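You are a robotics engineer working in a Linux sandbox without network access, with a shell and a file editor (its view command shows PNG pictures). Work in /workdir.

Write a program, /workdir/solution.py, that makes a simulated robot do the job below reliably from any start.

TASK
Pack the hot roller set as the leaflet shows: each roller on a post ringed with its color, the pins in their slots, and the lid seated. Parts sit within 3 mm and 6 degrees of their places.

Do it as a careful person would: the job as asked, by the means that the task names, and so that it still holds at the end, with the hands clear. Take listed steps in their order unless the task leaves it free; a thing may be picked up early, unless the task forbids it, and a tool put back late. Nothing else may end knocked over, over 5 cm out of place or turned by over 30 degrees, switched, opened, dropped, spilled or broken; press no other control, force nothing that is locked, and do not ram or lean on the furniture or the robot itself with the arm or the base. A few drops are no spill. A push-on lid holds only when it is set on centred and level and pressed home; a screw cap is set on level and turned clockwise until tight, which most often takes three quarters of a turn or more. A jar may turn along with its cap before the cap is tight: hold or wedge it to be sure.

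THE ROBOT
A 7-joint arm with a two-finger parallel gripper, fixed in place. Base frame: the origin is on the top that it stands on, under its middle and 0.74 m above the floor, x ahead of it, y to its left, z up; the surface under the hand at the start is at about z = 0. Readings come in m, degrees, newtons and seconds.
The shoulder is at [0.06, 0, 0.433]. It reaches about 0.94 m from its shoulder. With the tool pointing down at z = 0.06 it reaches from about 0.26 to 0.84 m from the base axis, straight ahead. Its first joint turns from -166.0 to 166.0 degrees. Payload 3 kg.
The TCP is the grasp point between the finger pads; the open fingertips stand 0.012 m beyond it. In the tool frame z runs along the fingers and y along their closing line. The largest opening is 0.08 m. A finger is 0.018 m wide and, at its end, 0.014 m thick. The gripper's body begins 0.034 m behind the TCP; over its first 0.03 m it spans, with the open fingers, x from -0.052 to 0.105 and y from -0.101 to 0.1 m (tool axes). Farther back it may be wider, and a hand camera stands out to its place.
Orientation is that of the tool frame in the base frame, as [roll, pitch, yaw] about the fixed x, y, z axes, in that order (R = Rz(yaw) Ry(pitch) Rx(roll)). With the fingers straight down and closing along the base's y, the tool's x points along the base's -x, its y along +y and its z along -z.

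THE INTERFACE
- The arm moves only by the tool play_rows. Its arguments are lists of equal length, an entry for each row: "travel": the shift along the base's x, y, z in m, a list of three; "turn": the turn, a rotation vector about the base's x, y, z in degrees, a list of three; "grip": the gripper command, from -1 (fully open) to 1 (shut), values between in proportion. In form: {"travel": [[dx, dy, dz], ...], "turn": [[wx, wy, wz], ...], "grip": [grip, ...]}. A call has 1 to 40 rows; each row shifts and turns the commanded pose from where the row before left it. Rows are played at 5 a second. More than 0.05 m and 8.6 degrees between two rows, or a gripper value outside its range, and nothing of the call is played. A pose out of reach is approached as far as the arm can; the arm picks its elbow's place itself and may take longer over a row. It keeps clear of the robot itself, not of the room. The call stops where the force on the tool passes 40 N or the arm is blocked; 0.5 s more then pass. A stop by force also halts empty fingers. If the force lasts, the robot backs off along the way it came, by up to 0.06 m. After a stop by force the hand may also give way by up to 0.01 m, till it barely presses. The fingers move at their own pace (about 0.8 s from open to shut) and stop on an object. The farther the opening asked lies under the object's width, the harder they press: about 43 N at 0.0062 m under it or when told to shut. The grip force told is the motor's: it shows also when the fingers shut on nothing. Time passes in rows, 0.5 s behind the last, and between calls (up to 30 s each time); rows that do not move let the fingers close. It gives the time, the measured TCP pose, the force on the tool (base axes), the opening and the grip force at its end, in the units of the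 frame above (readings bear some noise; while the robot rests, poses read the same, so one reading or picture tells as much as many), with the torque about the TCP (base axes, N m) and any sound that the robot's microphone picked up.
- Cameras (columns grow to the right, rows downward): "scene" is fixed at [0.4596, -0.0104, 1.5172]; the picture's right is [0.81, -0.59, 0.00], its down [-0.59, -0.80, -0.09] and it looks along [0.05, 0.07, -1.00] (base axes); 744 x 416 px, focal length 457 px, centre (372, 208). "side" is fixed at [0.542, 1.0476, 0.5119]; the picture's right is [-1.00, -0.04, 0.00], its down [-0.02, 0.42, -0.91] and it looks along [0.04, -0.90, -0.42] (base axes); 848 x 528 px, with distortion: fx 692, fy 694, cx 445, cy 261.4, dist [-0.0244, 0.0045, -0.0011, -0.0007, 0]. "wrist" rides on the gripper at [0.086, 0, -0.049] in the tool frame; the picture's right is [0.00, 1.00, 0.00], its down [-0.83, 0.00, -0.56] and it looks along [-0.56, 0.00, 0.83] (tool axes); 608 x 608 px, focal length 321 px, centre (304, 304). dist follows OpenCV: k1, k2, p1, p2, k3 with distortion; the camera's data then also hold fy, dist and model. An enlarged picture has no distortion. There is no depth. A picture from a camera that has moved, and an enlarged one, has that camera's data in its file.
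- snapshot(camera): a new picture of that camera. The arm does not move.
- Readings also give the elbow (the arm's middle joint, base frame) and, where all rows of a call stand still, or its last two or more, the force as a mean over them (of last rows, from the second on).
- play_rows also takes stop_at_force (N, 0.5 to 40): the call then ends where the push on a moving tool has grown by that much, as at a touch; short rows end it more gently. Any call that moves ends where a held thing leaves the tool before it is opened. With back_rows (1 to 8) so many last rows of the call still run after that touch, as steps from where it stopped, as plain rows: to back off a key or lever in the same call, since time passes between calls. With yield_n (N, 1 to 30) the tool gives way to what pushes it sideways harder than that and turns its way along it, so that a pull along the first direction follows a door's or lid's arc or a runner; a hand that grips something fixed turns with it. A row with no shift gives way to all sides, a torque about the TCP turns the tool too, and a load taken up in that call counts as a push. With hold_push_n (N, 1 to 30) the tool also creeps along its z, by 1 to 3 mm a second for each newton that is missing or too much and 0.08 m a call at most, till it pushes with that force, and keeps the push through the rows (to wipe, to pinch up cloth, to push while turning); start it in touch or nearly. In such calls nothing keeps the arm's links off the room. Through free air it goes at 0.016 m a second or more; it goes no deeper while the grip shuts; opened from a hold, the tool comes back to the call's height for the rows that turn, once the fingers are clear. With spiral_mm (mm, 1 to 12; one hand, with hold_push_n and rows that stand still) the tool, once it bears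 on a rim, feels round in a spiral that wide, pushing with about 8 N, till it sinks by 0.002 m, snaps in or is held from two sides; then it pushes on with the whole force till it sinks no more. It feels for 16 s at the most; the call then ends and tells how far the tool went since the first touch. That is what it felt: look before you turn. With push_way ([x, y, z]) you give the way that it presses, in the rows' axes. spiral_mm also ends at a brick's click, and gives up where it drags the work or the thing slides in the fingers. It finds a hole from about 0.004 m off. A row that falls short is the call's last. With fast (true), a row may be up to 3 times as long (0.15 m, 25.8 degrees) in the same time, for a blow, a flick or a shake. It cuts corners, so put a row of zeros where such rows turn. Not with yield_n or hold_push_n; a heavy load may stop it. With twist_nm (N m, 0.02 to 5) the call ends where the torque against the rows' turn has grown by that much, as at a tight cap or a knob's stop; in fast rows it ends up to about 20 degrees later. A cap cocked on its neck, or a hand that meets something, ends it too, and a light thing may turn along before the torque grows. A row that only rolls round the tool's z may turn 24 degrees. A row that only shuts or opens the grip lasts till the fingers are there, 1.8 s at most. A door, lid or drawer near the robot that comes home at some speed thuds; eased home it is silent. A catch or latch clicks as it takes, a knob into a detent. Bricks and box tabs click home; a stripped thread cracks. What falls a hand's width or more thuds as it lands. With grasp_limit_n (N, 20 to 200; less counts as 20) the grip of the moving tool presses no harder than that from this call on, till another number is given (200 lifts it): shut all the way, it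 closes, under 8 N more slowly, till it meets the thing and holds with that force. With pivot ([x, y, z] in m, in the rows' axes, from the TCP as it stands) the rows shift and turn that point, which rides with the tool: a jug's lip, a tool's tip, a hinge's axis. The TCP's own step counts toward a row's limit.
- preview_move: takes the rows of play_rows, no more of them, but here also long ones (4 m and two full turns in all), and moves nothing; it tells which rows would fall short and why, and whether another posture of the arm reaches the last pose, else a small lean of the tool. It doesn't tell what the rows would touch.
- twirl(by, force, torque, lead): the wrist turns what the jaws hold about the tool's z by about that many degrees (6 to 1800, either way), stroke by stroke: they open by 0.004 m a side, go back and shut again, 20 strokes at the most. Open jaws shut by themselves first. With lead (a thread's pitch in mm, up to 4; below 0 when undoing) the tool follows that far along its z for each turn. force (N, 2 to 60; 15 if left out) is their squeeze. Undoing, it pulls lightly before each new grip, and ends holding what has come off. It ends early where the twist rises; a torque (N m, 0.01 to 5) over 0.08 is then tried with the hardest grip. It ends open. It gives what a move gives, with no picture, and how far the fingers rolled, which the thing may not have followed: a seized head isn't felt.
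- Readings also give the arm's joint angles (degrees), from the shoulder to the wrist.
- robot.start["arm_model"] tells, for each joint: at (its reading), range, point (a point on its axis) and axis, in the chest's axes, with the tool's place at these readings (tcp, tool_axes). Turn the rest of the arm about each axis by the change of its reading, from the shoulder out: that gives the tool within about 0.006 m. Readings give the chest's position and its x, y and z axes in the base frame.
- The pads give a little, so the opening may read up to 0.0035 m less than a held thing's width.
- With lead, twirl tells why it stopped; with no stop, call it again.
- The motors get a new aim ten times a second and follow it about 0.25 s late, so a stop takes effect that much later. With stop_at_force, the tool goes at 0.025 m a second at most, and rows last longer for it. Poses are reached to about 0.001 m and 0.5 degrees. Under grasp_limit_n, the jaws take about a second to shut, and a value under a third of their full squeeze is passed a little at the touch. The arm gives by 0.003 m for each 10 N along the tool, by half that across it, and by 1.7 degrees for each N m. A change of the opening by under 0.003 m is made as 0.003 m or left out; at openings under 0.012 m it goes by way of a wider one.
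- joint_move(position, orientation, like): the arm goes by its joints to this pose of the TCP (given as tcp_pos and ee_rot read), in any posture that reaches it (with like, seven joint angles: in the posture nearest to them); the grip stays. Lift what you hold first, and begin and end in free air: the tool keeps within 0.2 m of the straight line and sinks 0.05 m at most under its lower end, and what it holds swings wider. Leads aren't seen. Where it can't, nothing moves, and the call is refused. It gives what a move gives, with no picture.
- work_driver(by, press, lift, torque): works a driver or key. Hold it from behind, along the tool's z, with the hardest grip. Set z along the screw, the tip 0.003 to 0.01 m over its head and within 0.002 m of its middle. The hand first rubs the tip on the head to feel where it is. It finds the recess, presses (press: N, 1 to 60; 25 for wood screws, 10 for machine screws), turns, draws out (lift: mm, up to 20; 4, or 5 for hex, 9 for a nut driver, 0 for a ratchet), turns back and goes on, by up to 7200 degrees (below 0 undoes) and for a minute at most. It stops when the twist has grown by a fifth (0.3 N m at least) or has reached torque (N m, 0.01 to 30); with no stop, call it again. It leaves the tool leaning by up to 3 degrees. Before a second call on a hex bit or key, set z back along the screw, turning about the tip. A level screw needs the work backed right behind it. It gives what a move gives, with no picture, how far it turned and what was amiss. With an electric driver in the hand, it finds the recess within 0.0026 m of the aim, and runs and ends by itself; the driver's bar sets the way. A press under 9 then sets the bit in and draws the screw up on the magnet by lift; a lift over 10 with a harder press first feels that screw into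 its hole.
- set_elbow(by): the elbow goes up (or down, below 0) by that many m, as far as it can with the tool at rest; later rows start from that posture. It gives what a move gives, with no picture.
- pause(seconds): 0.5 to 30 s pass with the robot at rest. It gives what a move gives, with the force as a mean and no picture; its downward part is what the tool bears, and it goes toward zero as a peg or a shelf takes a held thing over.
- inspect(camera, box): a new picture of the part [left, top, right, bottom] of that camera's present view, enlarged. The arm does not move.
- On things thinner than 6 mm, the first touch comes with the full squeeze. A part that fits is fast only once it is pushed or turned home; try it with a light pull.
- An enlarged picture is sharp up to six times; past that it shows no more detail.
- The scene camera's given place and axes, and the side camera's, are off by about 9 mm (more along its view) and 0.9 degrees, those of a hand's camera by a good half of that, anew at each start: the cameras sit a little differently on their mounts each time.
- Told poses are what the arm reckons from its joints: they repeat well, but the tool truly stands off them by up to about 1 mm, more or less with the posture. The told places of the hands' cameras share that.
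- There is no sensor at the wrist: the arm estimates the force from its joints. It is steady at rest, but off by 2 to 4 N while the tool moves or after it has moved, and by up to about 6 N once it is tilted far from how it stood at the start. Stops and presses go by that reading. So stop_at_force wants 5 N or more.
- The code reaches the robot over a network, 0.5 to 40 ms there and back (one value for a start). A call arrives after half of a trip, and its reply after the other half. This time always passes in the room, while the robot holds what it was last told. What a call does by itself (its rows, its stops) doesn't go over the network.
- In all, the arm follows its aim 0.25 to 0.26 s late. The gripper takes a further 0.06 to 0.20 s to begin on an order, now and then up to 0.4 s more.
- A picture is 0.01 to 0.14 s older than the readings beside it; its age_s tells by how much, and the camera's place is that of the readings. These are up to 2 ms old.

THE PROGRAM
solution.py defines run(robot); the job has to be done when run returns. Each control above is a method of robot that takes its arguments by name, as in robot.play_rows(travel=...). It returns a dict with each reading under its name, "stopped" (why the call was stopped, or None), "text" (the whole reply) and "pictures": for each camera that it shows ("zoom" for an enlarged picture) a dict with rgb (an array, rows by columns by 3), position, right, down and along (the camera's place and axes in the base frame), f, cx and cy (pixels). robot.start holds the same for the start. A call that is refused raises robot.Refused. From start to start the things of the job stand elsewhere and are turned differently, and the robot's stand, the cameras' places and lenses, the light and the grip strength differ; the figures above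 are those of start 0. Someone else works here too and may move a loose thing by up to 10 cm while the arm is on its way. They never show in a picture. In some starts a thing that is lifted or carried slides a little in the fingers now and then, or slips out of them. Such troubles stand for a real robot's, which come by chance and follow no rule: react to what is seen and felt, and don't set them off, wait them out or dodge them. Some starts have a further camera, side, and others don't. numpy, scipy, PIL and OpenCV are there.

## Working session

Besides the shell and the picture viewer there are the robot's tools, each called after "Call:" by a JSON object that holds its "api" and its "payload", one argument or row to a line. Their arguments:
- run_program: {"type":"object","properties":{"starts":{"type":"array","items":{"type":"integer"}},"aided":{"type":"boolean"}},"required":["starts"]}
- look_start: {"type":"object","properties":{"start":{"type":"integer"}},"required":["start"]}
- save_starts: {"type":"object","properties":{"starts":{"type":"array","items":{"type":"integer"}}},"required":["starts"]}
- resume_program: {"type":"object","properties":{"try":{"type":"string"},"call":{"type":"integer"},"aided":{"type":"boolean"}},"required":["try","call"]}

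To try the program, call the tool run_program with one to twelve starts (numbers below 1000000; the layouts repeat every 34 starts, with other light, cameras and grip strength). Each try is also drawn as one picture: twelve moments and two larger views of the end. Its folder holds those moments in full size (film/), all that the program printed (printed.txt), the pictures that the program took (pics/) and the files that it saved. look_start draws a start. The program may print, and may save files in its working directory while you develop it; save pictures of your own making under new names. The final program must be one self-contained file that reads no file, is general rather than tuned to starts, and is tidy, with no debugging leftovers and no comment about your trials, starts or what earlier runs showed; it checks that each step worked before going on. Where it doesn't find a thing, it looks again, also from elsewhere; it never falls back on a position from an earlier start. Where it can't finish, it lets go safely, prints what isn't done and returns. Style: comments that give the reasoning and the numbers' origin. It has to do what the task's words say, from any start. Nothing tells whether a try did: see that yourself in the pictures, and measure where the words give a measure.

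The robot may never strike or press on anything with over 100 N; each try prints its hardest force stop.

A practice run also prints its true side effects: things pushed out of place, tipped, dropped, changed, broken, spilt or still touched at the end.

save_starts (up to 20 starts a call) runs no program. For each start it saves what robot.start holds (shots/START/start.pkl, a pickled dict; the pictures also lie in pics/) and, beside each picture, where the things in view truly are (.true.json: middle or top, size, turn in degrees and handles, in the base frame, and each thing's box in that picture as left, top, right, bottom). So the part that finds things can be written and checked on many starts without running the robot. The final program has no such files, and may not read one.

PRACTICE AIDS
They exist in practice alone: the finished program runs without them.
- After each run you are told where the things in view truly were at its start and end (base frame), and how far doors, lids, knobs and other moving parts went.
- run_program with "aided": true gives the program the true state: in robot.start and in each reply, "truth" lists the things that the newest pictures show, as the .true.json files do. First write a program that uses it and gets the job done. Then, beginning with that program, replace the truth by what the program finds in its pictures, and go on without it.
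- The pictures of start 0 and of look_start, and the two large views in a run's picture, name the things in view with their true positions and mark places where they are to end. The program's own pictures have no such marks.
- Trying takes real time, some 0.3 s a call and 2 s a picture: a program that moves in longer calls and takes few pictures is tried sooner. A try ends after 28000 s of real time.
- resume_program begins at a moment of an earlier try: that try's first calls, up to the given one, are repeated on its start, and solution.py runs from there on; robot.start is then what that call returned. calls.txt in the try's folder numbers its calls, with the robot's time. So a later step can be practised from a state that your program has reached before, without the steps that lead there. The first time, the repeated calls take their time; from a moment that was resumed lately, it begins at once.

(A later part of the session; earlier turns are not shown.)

Call:
{"api": "run_program", "payload": {
  "starts": [1,4,13,18,29,32],
  "aided": true
}}

```text
start 1: the program ran to its end; ended at 515 s after 365 calls; force stops 0; side effects: none; picture: runs/008_start1/film.png
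truly, at the start (base frame, m): roller heater middle [0.173, 0.376, 0.046], turned -16.0 degrees; jumbo roller middle [0.216, -0.134, 0.031], turned 1.0 degrees; jumbo roller middle [0.407, 0.306, 0.031], turned -171.0 degrees; jumbo roller middle [0.288, 0.002, 0.031], turned 146.0 degrees; jumbo roller middle [0.433, -0.062, 0.031], turned 144.0 degrees; large roller middle [0.19, 0.107, 0.031], turned 39.0 degrees; large roller middle [0.35, 0.09, 0.031], turned -168.0 degrees; large roller middle [0.434, 0.388, 0.031], turned 4.0 degrees; small roller middle [0.302, 0.143, 0.031], turned -113.0 degrees; small roller middle [0.376, 0.16, 0.031], turned -26.0 degrees; roller pin middle [0.279, 0.545, 0.035], turned -75.0 degrees; roller pin middle [0.308, 0.553, 0.035], turned -75.0 degrees; roller pin middle [0.337, 0.561, 0.035], turned -75.0 degrees; roller pin middle [0.363, 0.568, 0.035], turned -75.0 degrees; roller pin middle [0.392, 0.576, 0.035], turned -75.0 degrees; roller lid middle [0.333, 0.721, 0.051], turned -171.0 degrees
truly, at the end (base frame, m): roller heater middle [0.173, 0.375, 0.046], turned -16.0 degrees; jumbo roller middle [0.129, 0.421, 0.077], turned 135.0 degrees; jumbo roller middle [0.181, 0.406, 0.077], turned -112.0 degrees; jumbo roller middle [0.235, 0.391, 0.077], turned -155.0 degrees; jumbo roller middle [0.076, 0.436, 0.077], turned -112.0 degrees; large roller middle [0.053, 0.373, 0.077], turned -141.0 degrees; large roller middle [0.099, 0.36, 0.077], turned 176.0 degrees; large roller middle [0.145, 0.347, 0.077], turned -44.0 degrees; small roller middle [0.225, 0.324, 0.077], turned -25.0 degrees; small roller middle [0.186, 0.335, 0.077], turned 63.0 degrees; roller pin middle [0.279, 0.545, 0.035], turned -75.0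 degrees; roller pin middle [0.308, 0.553, 0.035], turned -75.0 degrees; roller pin middle [0.337, 0.561, 0.035], turned -75.0 degrees; roller pin middle [0.363, 0.568, 0.035], turned -75.0 degrees; roller pin middle [0.392, 0.576, 0.035], turned -75.0 degrees; roller lid middle [0.333, 0.721, 0.051], turned -171.0 degrees
Trying again: the large part slipped out of the fingers.
Trying again: the pin part is not where it was.
Trying again: the pin part is not where it was.
Trying again: the pin part is not where it was.
Trying again: the pin part is not where it was.
Stopped: the pin part is not where it was.

start 4: the program ran to its end; ended at 265 s after 210 calls; force stops 0; side effects: hr small is still touched; picture: runs/008_start4/film.png
truly, at the start (base frame, m): roller heater middle [0.461, 0.064, 0.046], turned -132.0 degrees; jumbo roller middle [0.037, -0.18, 0.031], turned -43.0 degrees; jumbo roller middle [0.192, -0.188, 0.031], turned -65.0 degrees; jumbo roller middle [0.11, -0.267, 0.031], turned 111.0 degrees; jumbo roller middle [0.282, -0.271, 0.031], turned 177.0 degrees; large roller middle [0.575, -0.088, 0.031], turned -20.0 degrees; large roller middle [0.347, 0.222, 0.031], turned 165.0 degrees; large roller middle [0.263, -0.089, 0.031], turned -148.0 degrees; small roller middle [0.342, -0.315, 0.031], turned 57.0 degrees; small roller middle [0.621, -0.039, 0.031], turned -24.0 degrees; roller pin middle [0.59, 0.231, 0.035], turned -120.0 degrees; roller pin middle [0.616, 0.216, 0.035], turned -120.0 degrees; roller pin middle [0.643, 0.201, 0.035], turned -120.0 degrees; roller pin middle [0.666, 0.188, 0.035], turned -120.0 degrees; roller pin middle [0.692, 0.173, 0.035], turned -120.0 degrees; roller lid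 middle [0.786, 0.345, 0.051], turned -81.0 degrees
truly, at the end (base frame, m): roller heater middle [0.461, 0.064, 0.046], turned -132.0 degrees; jumbo roller middle [0.558, 0.124, 0.077], turned 65.0 degrees; jumbo roller middle [0.447, 0.001, 0.077], turned -18.0 degrees; jumbo roller middle [0.484, 0.042, 0.077], turned -172.0 degrees; jumbo roller middle [0.521, 0.083, 0.077], turned -120.0 degrees; large roller middle [0.447, 0.102, 0.077], turned 44.0 degrees; large roller middle [0.51, 0.172, 0.077], turned -176.0 degrees; large roller middle [0.479, 0.137, 0.077], turned -85.0 degrees; small roller middle [0.342, -0.315, 0.031], turned 57.0 degrees; small roller middle [0.487, 0.068, 0.342], turned -31.0 degrees; roller pin middle [0.59, 0.231, 0.035], turned -120.0 degrees; roller pin middle [0.616, 0.216, 0.035], turned -120.0 degrees; roller pin middle [0.643, 0.201, 0.035], turned -120.0 degrees; roller pin middle [0.666, 0.188, 0.035], turned -120.0 degrees; roller pin middle [0.692, 0.173, 0.035], turned -120.0 degrees; roller lid middle [0.786, 0.345, 0.051], turned -81.0 degrees
Trying again: the seat could not be measured.
Stopped: holding.

start 13: the program ran to its end; ended at 414 s after 305 calls; force stops 1, the hardest at 40 N; side effects: none; picture: runs/008_start13/film.png
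truly, at the start (base frame, m): roller heater middle [0.156, 0.446, 0.046], turned -5.0 degrees; jumbo roller middle [0.403, 0.16, 0.031], turned 74.0 degrees; jumbo roller middle [0.398, -0.074, 0.031], turned 29.0 degrees; jumbo roller middle [0.381, 0.347, 0.031], turned 86.0 degrees; jumbo roller middle [0.297, -0.108, 0.031], turned -34.0 degrees; large roller middle [0.465, 0.147, 0.031], turned 160.0 degrees; large roller middle [0.419, 0.265, 0.031], turned 130.0 degrees; large roller middle [0.139, 0.25, 0.031], turned -159.0 degrees; small roller middle [0.226, 0.154, 0.031], turned 177.0 degrees; small roller middle [0.31, 0.277, 0.031], turned 13.0 degrees; roller pin middle [0.084, 0.593, 0.035], turned -89.0 degrees; roller pin middle [0.114, 0.593, 0.035], turned -89.0 degrees; roller pin middle [0.144, 0.594, 0.035], turned -89.0 degrees; roller pin middle [0.171, 0.595, 0.035], turned -89.0 degrees; roller pin middle [0.201, 0.595, 0.035], turned -89.0 degrees; roller lid middle [0.175, 0.781, 0.051], turned 11.0 degrees
truly, at the end (base frame, m): roller heater middle [0.156, 0.446, 0.046], turned -5.0 degrees; jumbo roller middle [0.105, 0.482, 0.077], turned 159.0 degrees; jumbo roller middle [0.159, 0.477, 0.077], turned 144.0 degrees; jumbo roller middle [0.214, 0.472, 0.077], turned 156.0 degrees; jumbo roller middle [0.049, 0.487, 0.077], turned 80.0 degrees; large roller middle [0.085, 0.417, 0.077], turned 140.0 degrees; large roller middle [0.132, 0.412, 0.077], turned 110.0 degrees; large roller middle [0.039, 0.421, 0.077], turned -120.0 degrees; small roller middle [0.218, 0.404, 0.077], turned -83.0 degrees; small roller middle [0.177, 0.408, 0.077], turned 82.0 degrees; roller pin middle [0.264, 0.386, 0.08], turned 175.0 degrees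; roller pin middle [0.113, 0.593, 0.035], turned -88.0 degrees; roller pin middle [0.139, 0.594, 0.035], turned -88.0 degrees; roller pin middle [0.269, 0.435, 0.08], turned 175.0 degrees; roller pin middle [0.267, 0.41, 0.08], turned 175.0 degrees; roller lid middle [0.175, 0.781, 0.051], turned 11.0 degrees
Trying again: the fingers met something on the way down.
Trying again: no grip leaves room for a pin part.
Trying again: no grip leaves room for a pin part.
Trying again: no grip leaves room for a pin part.
Trying again: no grip leaves room for a pin part.
Stopped: no grip leaves room for a pin part.

start 18: the program ran to its end; ended at 388 s after 292 calls; force stops 0; side effects: hr pin is still touched; picture: runs/008_start18/film.png
truly, at the start (base frame, m): roller heater middle [0.467, 0.121, 0.046], turned 139.0 degrees; jumbo roller middle [0.273, -0.036, 0.031], turned 96.0 degrees; jumbo roller middle [0.479, -0.105, 0.031], turned 111.0 degrees; jumbo roller middle [0.213, -0.388, 0.031], turned 58.0 degrees; jumbo roller middle [0.305, -0.247, 0.031], turned -123.0 degrees; large roller middle [0.374, -0.141, 0.031], turned 57.0 degrees; large roller middle [0.036, -0.248, 0.031], turned -144.0 degrees; large roller middle [0.356, 0.0, 0.031], turned -159.0 degrees; small roller middle [0.097, -0.289, 0.031], turned -31.0 degrees; small roller middle [0.432, -0.179, 0.031], turned -117.0 degrees; roller pin middle [0.478, 0.312, 0.035], turned -138.0 degrees; roller pin middle [0.498, 0.29, 0.035], turned -138.0 degrees; roller pin middle [0.518, 0.268, 0.035], turned -138.0 degrees; roller pin middle [0.536, 0.248, 0.035], turned -138.0 degrees; roller pin middle [0.557, 0.226, 0.035], turned -138.0 degrees; roller lid middle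 [0.788, 0.22, 0.051], turned -37.0 degrees
truly, at the end (base frame, m): roller heater middle [0.467, 0.121, 0.046], turned 139.0 degrees; jumbo roller middle [0.529, 0.025, 0.077], turned 100.0 degrees; jumbo roller middle [0.405, 0.132, 0.077], turned 115.0 degrees; jumbo roller middle [0.488, 0.061, 0.077], turned 107.0 degrees; jumbo roller middle [0.446, 0.097, 0.077], turned -88.0 degrees; large roller middle [0.541, 0.104, 0.077], turned 46.0 degrees; large roller middle [0.576, 0.073, 0.077], turned -51.0 degrees; large roller middle [0.504, 0.134, 0.077], turned 175.0 degrees; small roller middle [0.471, 0.163, 0.077], turned 18.0 degrees; small roller middle [0.44, 0.19, 0.077], turned -9.0 degrees; roller pin middle [0.399, 0.212, 0.116], turned 139.0 degrees; roller pin middle [0.412, 0.23, 0.08], turned -41.0 degrees; roller pin middle [0.521, 0.265, 0.035], turned -137.0 degrees; roller pin middle [0.542, 0.243, 0.035], turned -137.0 degrees; roller pin middle [0.562, 0.221, 0.035], turned -137.0 degrees; roller lid middle [0.788, 0.22, 0.051], turned -37.0 degrees
Trying again: the pin part would not go into its place.
Stopped: holding.

start 29: the program ran to its end; ended at 679 s after 642 calls; force stops 0; side effects: none; picture: runs/008_start29/film.png
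truly, at the start (base frame, m): roller heater middle [0.121, 0.374, 0.046], turned -3.0 degrees; jumbo roller middle [0.214, 0.211, 0.031], turned -28.0 degrees; jumbo roller middle [0.452, 0.218, 0.031], turned -54.0 degrees; jumbo roller middle [0.412, 0.093, 0.031], turned 87.0 degrees; jumbo roller middle [0.294, 0.088, 0.031], turned 93.0 degrees; large roller middle [0.368, -0.084, 0.031], turned 93.0 degrees; large roller middle [0.201, -0.186, 0.031], turned -171.0 degrees; large roller middle [0.374, -0.167, 0.031], turned -169.0 degrees; small roller middle [0.456, 0.007, 0.031], turned 65.0 degrees; small roller middle [0.314, -0.062, 0.031], turned -44.0 degrees; roller pin middle [0.35, 0.486, 0.035], turned -51.0 degrees; roller pin middle [0.374, 0.505, 0.035], turned -51.0 degrees; roller pin middle [0.397, 0.524, 0.035], turned -51.0 degrees; roller pin middle [0.418, 0.541, 0.035], turned -51.0 degrees; roller pin middle [0.441, 0.56, 0.035], turned -51.0 degrees; roller lid middle [0.315, 0.721, 0.051], turned 2.0 degrees
truly, at the end (base frame, m): roller heater middle [0.121, 0.374, 0.046], turned -3.0 degrees; jumbo roller middle [0.012, 0.411, 0.077], turned 59.0 degrees; jumbo roller middle [0.122, 0.406, 0.077], turned 33.0 degrees; jumbo roller middle [0.067, 0.408, 0.077], turned -171.0 degrees; jumbo roller middle [0.177, 0.403, 0.077], turned 135.0 degrees; large roller middle [0.052, 0.342, 0.077], turned -120.0 degrees; large roller middle [0.1, 0.339, 0.077], turned -128.0 degrees; small roller middle [0.143, 0.337, 0.077], turned -163.0 degrees; small roller middle [0.184, 0.336, 0.077], turned 87.0 degrees; roller pin middle [0.232, 0.343, 0.08], turned 177.0 degrees; roller pin middle [0.232, 0.319, 0.08], turned 177.0 degrees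; roller pin middle [0.235, 0.391, 0.08], turned 177.0 degrees; roller pin middle [0.237, 0.415, 0.08], turned 177.0 degrees; roller pin middle [0.233, 0.367, 0.08], turned 177.0 degrees; roller lid middle [0.315, 0.721, 0.051], turned 2.0 degrees; pin holder middle [0.399, 0.525, 0.012], turned -52.0 degrees
Trying again: the fingers met something on the way down.
Trying again: the lid part is not where it was.
Trying again: the lid part is not where it was.
Trying again: the lid part is not where it was.
Trying again: the lid part is not where it was.
Stopped: the lid part is not where it was.

start 32: the program ran to its end; ended at 212 s after 167 calls; force stops 5, the hardest at 103 N; side effects: roller set leaflet is still touched; picture: runs/008_start32/film.png
truly, at the start (base frame, m): roller heater middle [0.421, -0.106, 0.046], turned 80.0 degrees; jumbo roller middle [-0.017, -0.347, 0.031], turned -71.0 degrees; jumbo roller middle [-0.033, -0.264, 0.031], turned -88.0 degrees; jumbo roller middle [0.111, -0.247, 0.031], turned 42.0 degrees; jumbo roller middle [0.328, -0.325, 0.031], turned 77.0 degrees; large roller middle [0.235, -0.415, 0.031], turned 161.0 degrees; large roller middle [0.255, -0.334, 0.031], turned 10.0 degrees; large roller middle [0.505, -0.383, 0.031], turned -146.0 degrees; small roller middle [0.11, -0.447, 0.031], turned -119.0 degrees; small roller middle [0.34, -0.414, 0.031], turned 147.0 degrees; roller pin middle [0.629, -0.33, 0.035], turned 152.0 degrees; roller pin middle [0.615, -0.357, 0.035], turned 152.0 degrees; roller pin middle [0.601, -0.383, 0.035], turned 152.0 degrees; roller pin middle [0.588, -0.407, 0.035], turned 152.0 degrees; roller pin middle [0.574, -0.433, 0.035], turned 152.0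 degrees; roller lid middle [0.827, -0.3, 0.051], turned 111.0 degrees
truly, at the end (base frame, m): roller heater middle [0.421, -0.106, 0.046], turned 80.0 degrees; jumbo roller middle [0.39, -0.1, 0.077], turned 39.0 degrees; jumbo roller middle [0.38, -0.154, 0.077], turned 36.0 degrees; jumbo roller middle [0.37, -0.208, 0.077], turned 92.0 degrees; jumbo roller middle [0.4, -0.046, 0.077], turned 171.0 degrees; large roller middle [0.235, -0.415, 0.031], turned 161.0 degrees; large roller middle [0.255, -0.334, 0.031], turned 10.0 degrees; large roller middle [0.505, -0.383, 0.031], turned -146.0 degrees; small roller middle [0.11, -0.447, 0.031], turned -119.0 degrees; small roller middle [0.34, -0.414, 0.031], turned 147.0 degrees; roller pin middle [0.629, -0.33, 0.035], turned 152.0 degrees; roller pin middle [0.615, -0.357, 0.035], turned 152.0 degrees; roller pin middle [0.601, -0.383, 0.035], turned 152.0 degrees; roller pin middle [0.588, -0.407, 0.035], turned 152.0 degrees; roller pin middle [0.574, -0.433, 0.035], turned 152.0 degrees; roller lid middle [0.827, -0.3, 0.051], turned 111.0 degrees
Trying again: the arm did not arrive (stopped in row 21: the force on the tool passed its 
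Trying again: the arm did not arrive (stopped in row 2: the force on the tool passed its l
Trying again: the arm did not arrive (stopped in row 2: the force on the tool passed its l
Trying again: the arm did not arrive (stopped in row 2: the force on the tool passed its l
Trying again: the arm did not arrive (stopped in row 2: the force on the tool passed its l
Stopped: the arm did not arrive (stopped in row 2: the force on the tool passed its limit
```

```bash
cd /workdir && ls && wc -l src/*.py && cat src/a_geometry.py src/b_vision.py
```

```text
ba.py
build.sh
dbg.py
geo.py
ld.py
leaf.pkl
lib0.py
mont.py
pics
plantest.py
pt.sh
rep.py
runs
shots
solution.py
src
start0
summ.py
t1.py
t2.py
t3.py
t4.py
t5.py
  179 src/a_geometry.py
  394 src/b_vision.py
  113 src/c_world.py
  264 src/d_motion.py
  431 src/e_job.py
 1381 total
"""Packs the hot roller set in the leaflet's order: jumbo, large and small rollers, pins, lid.

Everything is found with the wrist camera. A sweep over the table gives the layout; the heater,
whose shape is known, then serves to calibrate the camera's mount. Each part is looked at again
just before it is gripped, measured in the fingers above its place, lowered under a force limit
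and checked in a last picture. Lengths are in m, angles in degrees, poses are 4 x 4 matrices.
"""
import copy
import itertools
from dataclasses import dataclass

import cv2
import numpy as np
from scipy.ndimage import gaussian_filter1d
from scipy.optimize import least_squares
from scipy.spatial.distance import cdist
from scipy.spatial.transform import Rotation

# ---------------------------------------------------------------------------------------------
# The kit, as measured in close pictures from several sides. A thing's origin is the middle of
# its foot, with z up and x along its longer side.

ROLLER_RADIUS = {'jumbo': 0.020, 'large': 0.0165, 'small': 0.013}
ROLLER_HEIGHT = 0.062
DOT_RADIUS = 0.0035                          # the white dot on a roller's closed end

PIN_HEIGHT = 0.062
PIN_HEAD = ((-0.0115, 0.0115), (-0.003, 0.003), (0.046, 0.062))     # x, y and z spans
PIN_IN_RACK = 0.004                          # height of a pin's tips while it stands in the rack
RACK = ((-0.02, 0.02), (-0.077, 0.077), (0.0, 0.03))

LID = ((-0.145, 0.145), (-0.072, 0.072), (0.0, 0.085))
LID_HANDLE = ((-0.03, 0.03), (-0.008, 0.008), (0.085, 0.101))

HEATER_BASE = ((-0.155, 0.155), (-0.08, 0.08), (0.0, 0.034))        # the lid rests on this
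DECK = ((-0.139, 0.139), (-0.0675, 0.0675), (0.034, 0.046))         # and fits round this
PIN_BLOCK = ((0.0975, 0.1335), (-0.059, 0.059), (0.046, 0.0705))
POST_TOP = 0.092
POST_TIP_RADIUS = {'jumbo': 0.00675, 'large': 0.0047, 'small': 0.0028}
SLOT_MOUTH = (0.0135, 0.0035)                # half length and half width
# Where the parts' origins belong, in the heater's frame and in the leaflet's order.
SEATS = ([('jumbo', (-0.1085 + 0.055 * i, 0.032, 0.046)) for i in range(4)]
         + [('large', (-0.1125 + 0.047 * i, -0.035, 0.046)) for i in range(3)]
         + [('small', (0.026 + 0.041 * i, -0.035, 0.046)) for i in range(2)]
         + [('pin', (0.116, 0.024 * i, 0.049)) for i in range(-2, 3)]
         + [('lid', (0.0, 0.0, 0.034))])

# An A3 sheet that leans back by 30 degrees; its x points from its foot to its back.
LEAFLET_WIDTH, LEAFLET_HEIGHT, LEAFLET_LEAN = 0.42, 0.265, np.tan(np.radians(30))

# Hue span and least saturation of each paint, once the robot's white fingers are made neutral.
PAINT = {'jumbo': (262, 295, 0.25), 'lid': (295, 322, 0.25), 'large': (322, 360, 0.25),
         'small': (165, 195, 0.45), 'pin': (42, 62, 0.70)}
# Sums of red, green and blue that fall off at the edge of a paint, whatever lies behind it.
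CONTRAST = {'jumbo': (0.4, -1, 0.6), 'lid': (0.6, -1, 0.4), 'large': (1, -0.9, -0.1),
            'small': (-1, 0.55, 0.45), 'pin': (0.5, 0.5, -1), 'paper': (1, 0, -0.7),
            'bright': (0.33, 0.33, 0.33), 'dark': (-0.33, -0.33, -0.33)}

# ---------------------------------------------------------------------------------------------
# The robot, from its data sheet, its arm model and pictures of it. The hand's frame is the
# tool's, turned so that z points up the fingers and x the way the camera looks.

TOOL_TO_HAND = np.diag([-1.0, 1.0, -1.0])
SHOULDER = np.array([0.06, 0.0, 0.433])
WRIST_HEIGHT, WRIST_OFFSET = 0.207, 0.088    # from the TCP to joint 6: up the hand, then across
UPPER_ARM, FOREARM = 0.3266, 0.3928
MAX_GAP = 0.08
PLATE = ((-0.20, 0.16), (-0.14, 0.23), (0.07, 0.10))                # the arm is bolted to this
FINGER = (((-0.009, 0.009), (0.0, 0.014), (-0.012, 0.006)),         # y counts from the pad
          ((-0.010, 0.010), (0.0, 0.017), (0.006, 0.010)),
          ((-0.010, 0.010), (0.0, 0.0215), (0.010, 0.016)),
          ((-0.011, 0.011), (0.0, 0.027), (0.016, 0.034)))
HAND_BODY = (((-0.024, 0.024), (-0.102, 0.102), (0.034, 0.05)),
             ((-0.032, 0.032), (-0.102, 0.102), (0.05, 0.107)),
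             ((0.0, 0.052), (-0.016, 0.016), (0.04, 0.085)),        # connector
             ((-0.114, -0.075), (-0.015, 0.015), (0.046, 0.085)),   # camera
             ((-0.10, 0.0), (-0.012, 0.012), (0.065, 0.10)),        # its bracket
             ((-0.05, 0.05), (-0.09, 0.09), (0.107, 0.15)),
             ((-0.05, 0.05), (-0.05, 0.05), (0.15, 0.28)))


# ---------------------------------------------------------------------------------------------
# Geometry

def pose(position=(0, 0, 0), yaw=0.0, tilt=0.0, roll=0.0):
    frame = np.eye(4)
    frame[:3, :3] = Rotation.from_euler('ZYX', [yaw, tilt, roll], degrees=True).as_matrix()
    frame[:3, 3] = position
    return frame


def nudge(change):
    """The pose for a shift and a rotation vector (radians), six numbers in all."""
    frame = np.eye(4)
    frame[:3, :3] = cv2.Rodrigues(np.array(change[3:], float))[0]
    frame[:3, 3] = change[:3]
    return frame


def apply(frame, points):
    return np.asarray(points, float) @ frame[:3, :3].T + frame[:3, 3]


def local(frame, points):
    return (np.asarray(points, float) - frame[:3, 3]) @ frame[:3, :3]


def raised(frame, height):
    return pose((0, 0, height)) @ frame


def angles(frame):
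    """Yaw, tilt and roll, as pose() takes them."""
    return Rotation.from_matrix(frame[:3, :3]).as_euler('ZYX', degrees=True)


def apart(a, b):
    """Distance between two poses, seen from above."""
    return np.linalg.norm(a[:2, 3] - b[:2, 3])


def polar(point):
    """Distance from the arm's base axis, and bearing."""
    x, y = point[0] - SHOULDER[0], point[1] - SHOULDER[1]
    return np.hypot(x, y), np.degrees(np.arctan2(y, x))


def cartesian(radius, bearing, z):
    turn = np.radians(bearing)
    return np.array([SHOULDER[0] + radius * np.cos(turn), SHOULDER[1] + radius * np.sin(turn), z])


def lattice(xs, ys, zs):
    return np.stack(np.meshgrid(xs, ys, zs, indexing='ij'), -1).reshape(-1, 3).astype(float)


def corners(box):
    return lattice(*box)


def box_surface(box, step):
    points = lattice(*[np.linspace(lo, hi, int((hi - lo) / step) + 2) for lo, hi in box])
    low, high = np.array(box).T
    return points[((points == low) | (points == high)).any(1)]


def circle(radius, z, count=24):
    turn = np.linspace(0, 2 * np.pi, count, endpoint=False)
    return np.c_[radius * np.cos(turn), radius * np.sin(turn), np.full(count, z)]


def box_distance(boxes, points):
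    """Distance of each point from the nearest box; below zero inside it."""
    boxes = np.asarray(boxes).reshape(-1, 3, 2)
    out = np.abs(points[:, None] - boxes.mean(2)) - np.ptp(boxes, axis=2) / 2
    return (np.linalg.norm(np.maximum(out, 0), axis=2) + np.minimum(out.max(2), 0)).min(1)


def finger_boxes(gap):
    return [(x, sorted(side * (gap / 2 + np.array(y))), z)
            for x, y, z in FINGER for side in (-1, 1)]


def leaflet_points(across, heights):
    points = lattice([0], across, heights)
    points[:, 0] = points[:, 2] * LEAFLET_LEAN
    return points


def body(kind):
    """Points whose convex hull is the painted body of a part (box edges are rounded by 2 mm)."""
    if kind in ROLLER_RADIUS:
        return np.vstack([circle(ROLLER_RADIUS[kind], z) for z in (0, ROLLER_HEIGHT)])
    box = np.array(PIN_HEAD if kind == 'pin' else LID_HANDLE)
    ball = lattice([-1, 0, 1], [-1, 0, 1], [-1, 0, 1])
    ball = 0.002 * ball / np.maximum(np.linalg.norm(ball, axis=1), 1)[:, None]
    return (corners(box + (0.002, -0.002))[:, None] + ball).reshape(-1, 3)


# ---------------------------------------------------------------------------------------------
# Pictures

class Camera:
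    """What is learnt about the wrist camera during the run."""

    def __init__(self):
        self.white = np.ones(3, np.float32)
        self.mount = np.zeros(6)             # how it sits off its told pose, as nudge() takes it

    def balance(self, views):
        """Takes the white upper parts of the fingers as neutral; burnt-out pixels don't count."""
        samples = []
        for view in views:
            spots = lattice([-0.005], np.array([-1, 1]) * (view.gap / 2 + 0.018),
                            np.linspace(0.012, 0.022, 20))
            samples.append(view.sample(view.raw, apply(view.hand, spots)))
        samples = np.vstack(samples)
        white = np.median(samples[samples.max(1) <= max(250, samples.max(1).min())], axis=0)
        self.white = (white / white.mean()).astype(np.float32)


class View:
    """One wrist picture, with the poses of the camera and of the hand."""

    def __init__(self, camera, picture, hand, gap, load=None):
        self.camera, self.hand, self.gap, self.load = camera, hand, gap, load
        self.raw = np.ascontiguousarray(np.asarray(picture['rgb'])[..., :3])
        self.focal = picture['f']
        self.centre = np.array([picture['cx'], picture['cy']]) - 0.5   # counted from pixel middles
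        left, _, right = np.linalg.svd(np.array([picture[k] for k in ('right', 'down', 'along')]).T)
        self.told = pose(picture['position'])
        self.told[:3, :3] = left @ right
        self.develop()

    def develop(self):
        """Works out all that depends on the camera's calibration."""
        # The hand, and what it holds (load: points in the hand's frame), hide part of the picture.
        solids = [corners(box) for box in finger_boxes(self.gap) + [HAND_BODY[0]]]
        solids += [] if self.load is None else [self.load]
        hidden = sum(self.hull_mask(apply(self.hand, solid)) for solid in solids)
        self.clear = np.float32(cv2.dilate(hidden, np.ones((13, 13), np.uint8)) == 0)
        self.rgb = self.raw.astype(np.float32) / self.camera.white
        # Ratios of the channels don't change with the light's strength; the 4 calms dark pixels.
        red, green, blue = np.log(cv2.GaussianBlur(self.rgb, (0, 0), 0.8) + 4).transpose(2, 0, 1)
        self.chroma = np.dstack([red - (green + blue) / 2, (green - blue) * 0.866])
        self.hue = np.degrees(np.arctan2(self.chroma[..., 1], self.chroma[..., 0])) % 360
        self.saturation = np.linalg.norm(self.chroma, axis=2)
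        self.grey = self.rgb.mean(2)

    def paint(self, kind):
        low, high, least = PAINT[kind]
        return np.float32((self.hue >= low) & (self.hue < high) & (self.saturation > least))

    def frame(self, mount=None):
        return self.told @ nudge(self.camera.mount if mount is None else mount)

    def project(self, points, mount=None):
        seen = local(self.frame(mount), points)
        return seen[..., :2] / np.maximum(seen[..., 2:], 0.005) * self.focal + self.centre

    def on_plane(self, pixels, z):
        """Where the rays of these pixels meet the height z (far off if they don't)."""
        frame = self.frame()
        flat = (np.asarray(pixels, float) - self.centre) / self.focal
        rays = flat @ frame[:3, :2].T + frame[:3, 2]
        return frame[:3, 3] + rays * (z - frame[2, 3]) / np.minimum(rays[..., 2:], -0.01)

    @staticmethod
    def read(image, pixels):
        """The image between its pixels; zero outside it."""
        pixels = np.clip(pixels, -9, 9999).astype(np.float32)
        if pixels.ndim == 2:
            return cv2.remap(image, pixels[None], None, cv2.INTER_LINEAR)[0]
        return cv2.remap(image, pixels, None, cv2.INTER_LINEAR)

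    def sample(self, image, points):
        return self.read(image, self.project(points))

    def hull_mask(self, points):
        mask = np.zeros(self.raw.shape[:2], np.uint8)
        pixels = np.clip(self.project(points), -9999, 9999).round().astype(np.int32)
        return cv2.fillConvexPoly(mask, cv2.convexHull(pixels), 1)


class Grid:
    """A raster on a horizontal rectangle, to lay pictures flat at a chosen height."""

    def __init__(self, low, high, step):
        self.low, self.step = np.array(low[:2], float), step
        self.x, self.y = np.meshgrid(np.arange(low[0], high[0], step),
                                     np.arange(low[1], high[1], step), indexing='ij')

    def points(self, z):
        return np.dstack([self.x, self.y, np.full_like(self.x, z)])

    def mosaic(self, views, images, z):
        """The mean of the images over the views that show each cell; zero where none does."""
        total = weight = 0
        for view, image in zip(views, images):
            pixels = view.project(self.points(z))
            total = total + view.read(image * view.clear, pixels)
            weight = weight + view.read(view.clear, pixels)
        return total / np.maximum(weight, 0.5)


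TABLE_AREA = ((-0.35, -1.0), (1.05, 1.0))    # all that the arm can reach, and a little more


def best_match(views, grid, template, allowed=lambda yaw: True):
    """Tries a template at every cell and yaw; gives the best pose and its score.

    The template is a list of (images, points, weight): the images, one for each view, should be
    high at the points, which share one height.
    """
    margin = int(max(np.hypot(p[:, 0], p[:, 1]).max() for _, p, _ in template) / grid.step) + 2
    layers = [np.pad(grid.mosaic(views, images, points[0, 2]) * weight / len(points), margin)
              for images, points, weight in template]
    rows, columns = grid.x.shape
    best = (None, -np.inf)
    for yaw in range(0, 360, 3):
        score = np.zeros((rows, columns), np.float32)
        for layer, (_, points, _) in zip(layers, template):
            offsets = np.round(apply(pose(yaw=yaw), points)[:, :2] / grid.step).astype(int)
            for i, j in offsets + margin:
                score += layer[i:i + rows, j:j + columns]
        score = np.where(allowed(yaw), score, -np.inf)
        cell = np.unravel_index(score.argmax(), score.shape)
        if score[cell] > best[1]:
            best = (pose((grid.x[cell], grid.y[cell], 0), yaw), score[cell])
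    return best


# ---------------------------------------------------------------------------------------------
# Fitting a shape to its edges. An edge is (points, outward directions, name in CONTRAST), in
# the thing's own frame.

def rectangle_edges(centre, half, contrast, step):
    edges = []
    for axis, side in itertools.product((0, 1), (-1, 1)):
        count = int(2 * half[1 - axis] / step) + 1
        outward = side * np.eye(3)[axis]
        along = (np.arange(count) + 0.5) / count * 1.7 - 0.85         # corners are rounded
        points = centre + outward * half[axis] + np.outer(along * half[1 - axis], np.eye(3)[1 - axis])
        edges.append((points, np.tile(outward, (count, 1)), np.eye(3)[1 - axis], contrast))
    return edges


def circle_edge(centre, radius, contrast, count):
    outward = circle(1, 0, count)
    return centre + radius * outward, outward, np.cross((0, 0, 1), outward), contrast


def outline_edge(view, frame, kind):
    """The outline of a part's painted body, as this view has it."""
    points = body(kind)
    pixels = view.project(apply(frame, points))
    order = cv2.convexHull(pixels.astype(np.float32), returnPoints=False)[:, 0]
    order = np.append(order, order[0])
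    run = np.append(0, np.cumsum(np.linalg.norm(np.diff(pixels[order], axis=0), axis=1) + 1e-9))
    stations = np.linspace(0, run[-1], 48, endpoint=False)
    outline = np.stack([np.interp(stations, run, points[order, k]) for k in range(3)], 1)
    along = np.diff(points[order], axis=0)[np.searchsorted(run, stations, 'right') - 1]
    return outline, outline - points.mean(0), along, kind


def part_shape(kind):
    def shape(view, frame):
        edges = [outline_edge(view, frame, kind)]
        if kind == 'lid':                    # the clear lid shows a tinted line round its top
            edges += rectangle_edges((0, 0, LID[2][1]), (LID[0][1], LID[1][1]), 'lid', 0.008)
        return edges
    return shape


def heater_shape(filled):
    """The heater's edges, without those that posts or packed parts cover."""
    def shape(view, frame):
        eye = local(frame, view.frame()[:3, 3])
        block = np.array(PIN_BLOCK)
        edges = rectangle_edges(np.append(block[:2].mean(1), block[2, 1]),
                                np.ptp(block[:2], axis=1) / 2, 'bright', 0.008)
        for points, outward, along, contrast in rectangle_edges(
                (0, 0, DECK[2][1]), (DECK[0][1], DECK[1][1]), 'dark', 0.006):
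            if (eye - points[0]) @ outward[0] > 0:   # a side that faces us is dark down to its foot
                points[:, 2] = DECK[2][0]
            edges.append((points, outward, along, contrast))
        columns = [(0.116, y, 0.024, PIN_BLOCK[2][1]) for y in np.linspace(-0.045, 0.045, 5)]
        for seat, (kind, (x, y, z)) in enumerate(SEATS[:-1]):
            if seat in filled:
                columns.append((x, y, ROLLER_RADIUS.get(kind, 0.01) + 0.002, z + ROLLER_HEIGHT))
            elif kind == 'pin':
                edges += rectangle_edges((x, y, PIN_BLOCK[2][1]), SLOT_MOUTH, 'dark', 0.005)[:2]
            else:
                columns.append((x, y, POST_TIP_RADIUS[kind] + 0.005, POST_TOP))
                edges.append(circle_edge((x, y, z), ROLLER_RADIUS[kind], kind, 24))
                edges.append(circle_edge((x, y, POST_TOP), POST_TIP_RADIUS[kind], 'bright', 8))
        shown = []
        for points, outward, along, contrast in edges:
            keep = ~behind_columns(points, eye, np.array(columns))
            along = np.broadcast_to(along, points.shape)
            shown.append((points[keep], outward[keep], along[keep], contrast))
        return shown
    return shape


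def behind_columns(points, eye, columns):
    """Which points an upright cylinder (x, y, radius, top) hides from the eye."""
    sight = (eye - points)[:, None]
    offset = columns[:, :2] - points[:, None, :2]
    rise = columns[:, 3] - points[:, 2:]
    share = (sight[..., :2] * offset).sum(2) / ((sight[..., :2] ** 2).sum(2) + 1e-9)
    share = np.clip(share, 0, np.maximum(rise / sight[..., 2], 0))
    miss = np.linalg.norm(sight[..., :2] * share[..., None] - offset, axis=2)
    return ((miss < columns[:, 2]) & (rise > 0.002)).any(1)


def find_edges(view, frame, edges, reach, held):
    """Looks across each edge point, up to reach pixels, for the steepest fall of its contrast.

    Gives the points that were found, their pixels and normals, and how many were in view.
    """
    points, outward, along = (np.vstack([np.broadcast_to(e[k], e[0].shape) for e in edges])
                              for k in range(3))
    weights = np.vstack([np.tile(CONTRAST[e[3]], (len(e[0]), 1)) for e in edges])
    pixels = view.project(apply(frame, points))
    tangent = view.project(apply(frame, points + 1e-3 * along)) - pixels
    tangent /= np.linalg.norm(tangent, axis=1, keepdims=True) + 1e-12
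    normal = tangent[:, ::-1] * (1, -1)
    away = view.project(apply(frame, points + 1e-3 * outward)) - pixels
    normal *= np.sign((away * normal).sum(1, keepdims=True))
    steps = np.arange(-reach - 1, reach + 1.1, 0.5)
    lines = pixels[:, None] + steps[:, None] * normal[:, None]
    colours = sum(view.read(view.rgb, lines + k * tangent[:, None]) for k in (-1, 0, 1)) / 3
    fall = -2 * gaussian_filter1d((colours * weights[:, None]).sum(2), 1.6, order=1, mode='nearest')
    peak = np.clip(fall.argmax(1), 1, len(steps) - 2)
    before, at, after = (fall[np.arange(len(peak)), peak + k] for k in (-1, 0, 1))
    offset = steps[peak] + 0.25 * (after - before) / np.maximum(2 * at - before - after, 1e-6)
    in_view = view.read(np.maximum(view.clear, held), lines).min(1) > 0.99
    # Grain makes slopes of up to about one grey level a pixel.
    found = in_view & (at > 1.2) & (fall.argmax(1) == peak)
    return points[found], (pixels + offset[:, None] * normal)[found], normal[found], in_view.sum()


def fit(views, shape, frame, freedom, reaches=(10, 6, 3, 2), held=False, calibrate=False):
    """Moves a shape from a first guess onto its edges; gives its pose and the share that agrees.

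    freedom holds how far off the guess may be (m, degrees) along and about the thing's own axes
    or, for a held thing, the hand's.
    With calibrate, the camera's mount is fitted too; the data sheet has it off by 5 mm and 0.5 deg.
    """
    camera = views[0].camera
    spread = np.array(list(freedom) + [0.005 * calibrate] * 3 + [0.5 * calibrate] * 3, float)
    spread[[3, 4, 5, 9, 10, 11]] *= np.pi / 180
    free = np.flatnonzero(spread)
    first_mount = camera.mount
    pivot = views[0].hand if held else frame
    carried = np.linalg.inv(pivot) @ frame

    def unpack(values):
        change = np.zeros(12)
        change[free] = values * spread[free]
        return pivot @ nudge(change[:6]) @ carried, first_mount + change[6:]

    def misses(values):
        moved, mount = unpack(values)
        return np.concatenate([((view.project(apply(moved, points), mount) - pixels) * normal).sum(1)
                               for view, (points, pixels, normal, _) in zip(views, found)])

    values = np.zeros(len(free))
    for reach in reaches:
        moved, camera.mount = unpack(values)
        found = [find_edges(view, moved, shape(view, moved), reach, held) for view in views]
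        # Cauchy's loss lets go of points that caught some other edge.
        values = least_squares(lambda v: np.append(misses(v), 0.3 * v), values, loss='cauchy',
                               f_scale=max(0.4, reach / 5), max_nfev=15).x
    moved, camera.mount = unpack(values)
    return moved, (np.abs(misses(values)) < 1.2).sum() / max(sum(f[3] for f in found), 20)


ON_TABLE = (0.01, 0.01, 0, 0, 0, 5)          # freedom of a thing that stands on the table
IN_FINGERS = (0.002, 0.0004, 0.003, 0.3, 2, 0.5)    # flat pads leave it a slide and a swing


# ---------------------------------------------------------------------------------------------
# Finding the things

def table_likeness(views):
    """For each view, 1 where a pixel has the table's colour, which prevails in the near field."""
    near = np.vstack([view.chroma[::8, ::8][:len(view.chroma) // 16].reshape(-1, 2)
                      for view in views])
    colour = np.median(near, axis=0)
    return [np.float32(np.linalg.norm(view.chroma - colour, axis=2) < 0.07) for view in views]


def find_heater(views, filled):
    """A dark deck in a white rim, with the right paint at each post; None if nothing is like it."""
    def paler(view):
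        return np.clip(np.log((view.grey + 4) / (cv2.blur(view.grey, (61, 61)) + 4)), -0.5, 0.5)

    pale = [paler(view) for view in views]
    template = [(pale, lattice(np.linspace(-0.13, 0.08, 8), [-0.06, 0, 0.06], [DECK[2][1]]), -1),
                (pale, lattice(np.linspace(-0.14, 0.14, 8), [-0.076, 0.076], [DECK[2][0]]), 1),
                (pale, lattice([0.116], np.linspace(-0.036, 0.036, 4), [PIN_BLOCK[2][1]]), 0.5)]
    for kind, radius in ROLLER_RADIUS.items():
        rings = np.vstack([circle(0.75 * radius, 0, 4) + at for k, at in SEATS if k == kind])
        template.append(([view.paint(kind) for view in views], rings, 0.6))
    guess, score = best_match(views, Grid(*TABLE_AREA, 0.006), template)
    frame, share = fit(views, heater_shape(filled), guess, ON_TABLE)
    return frame if score > 1.0 else None    # a full match scores about 2


def find_leaflet(views):
    """A sheet full of print that rises from the table and faces the robot."""
    table = table_likeness(views)
    paper, ink = [], []
    for view, is_table in zip(views, table):
        paper.append((1 - is_table) * np.float32(view.saturation < 0.3))
        dent = np.log((cv2.medianBlur(view.grey.astype(np.uint8), 9) + 4.0)
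                      / (cv2.GaussianBlur(view.grey, (0, 0), 0.7) + 4))
        ink.append(np.minimum(4 * cv2.blur(np.float32(dent > 0.1), (15, 15)), 1) * paper[-1])
    half = LEAFLET_WIDTH / 2
    across = np.linspace(-half + 0.012, half - 0.012, 12)
    template = [(paper, leaflet_points(across, [0.01]), 1),
                (table, lattice([-0.012], across, [0]), 1)]
    for z in (0.02, 0.05):
        template += [(paper, leaflet_points(across[[0, -1]], [z]), 0.25),
                     (table, leaflet_points([-half - 0.012, half + 0.012], [z]), 0.25)]
    for z in (0.05, 0.12, 0.19):
        template.append((ink, leaflet_points(across, [z]), 0.7))
    grid = Grid(*TABLE_AREA, 0.008)
    radius, bearing = polar((grid.x, grid.y))
    guess, score = best_match(views, grid, template,
                              lambda yaw: (radius < 1.0) & (np.cos(np.radians(yaw - bearing)) > 0.3))
    edges = [(lattice([0], np.linspace(-0.2, 0.2, 30), [0]), (-1, 0, 0), (0, 1, 0), 'paper')]
    edges += [(leaflet_points([side * half], np.linspace(0.01, 0.12, 10)), (0, side, 0),
               (LEAFLET_LEAN, 0, 1), 'paper') for side in (-1, 1)]
    frame, _ = fit(views, lambda view, frame: edges, guess, ON_TABLE)
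    return frame if score > 2.8 else None    # a full match scores about 4


def find_dots(view, kind, z):
    """The middles of upright rollers' tops at the height z: a pale dot in a disc of their paint."""
    paint = view.paint(kind)
    spots = view.on_plane(np.argwhere(paint[::3, ::3])[:, ::-1] * 3, z)
    spots = spots[polar(spots.T)[0] < 1.0]
    if not len(spots):
        return []
    grid = Grid(spots.min(0) - 0.02, spots.max(0) + 0.02, 0.0012)
    pixels = view.project(grid.points(z))
    distance = np.hypot(*np.mgrid[-15:16, -15:16]) * grid.step

    def mean(image, inner, outer):
        kernel = np.float32((distance >= inner) & (distance < outer))
        return cv2.filter2D(view.read(image, pixels), -1, kernel / kernel.sum())

    rim = (DOT_RADIUS + 0.003, ROLLER_RADIUS[kind] - 0.003)
    # Light and shade leave the saturation alone; the dot takes it down, even when it is blurred.
    fade = 1 - mean(view.saturation, 0, DOT_RADIUS) / np.maximum(mean(view.saturation, *rim), 0.1)
    fade[(mean(paint, *rim) < 0.85) | (mean(view.grey, 0, DOT_RADIUS) < mean(view.grey, *rim))] = 0
    dots = []
    while fade.max() > 0.35:                 # a dot fades it by half or more, a rim by a seventh
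        peak = np.unravel_index(fade.argmax(), fade.shape)
        away = np.hypot(grid.x - grid.x[peak], grid.y - grid.y[peak])
        weight = np.maximum(fade - 0.5 * fade[peak], 0)[away < 0.007]
        dots.append(np.average(grid.points(z)[away < 0.007], axis=0, weights=weight))
        fade[away < 2 * ROLLER_RADIUS[kind] - 0.004] = 0
    return dots


def blobs(view, kind):
    """Patches of a paint, each as (mask, middle pixel)."""
    count, labels, stats, middles = cv2.connectedComponentsWithStats(np.uint8(view.paint(kind)))
    return [(labels == k, middles[k]) for k in range(1, count) if stats[k, cv2.CC_STAT_AREA] >= 20]


def match_blob(view, mask, middle, kind, stance):
    """The pose of a part whose painted body makes this patch, or None if no pose explains it.

    stance is the part's pose at the origin as it rests there; it may be turned to any yaw.
    """
    def overlap(frame):
        hull = view.hull_mask(apply(frame, body(kind))) > 0
        return np.count_nonzero(hull & mask) / max(np.count_nonzero(hull | mask), 1)

    centre = apply(stance, body(kind).mean(0))
    at = view.on_plane(middle, centre[2])
    guess = max((pose(at, yaw) @ pose(-centre) @ stance for yaw in range(0, 180, 12)), key=overlap)
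    if overlap(guess) < 0.5:
        return None
    frame, share = fit([view], part_shape(kind), guess, ON_TABLE, reaches=(5, 3, 2))
    return frame if overlap(frame) > 0.6 and share > 0.5 else None
```

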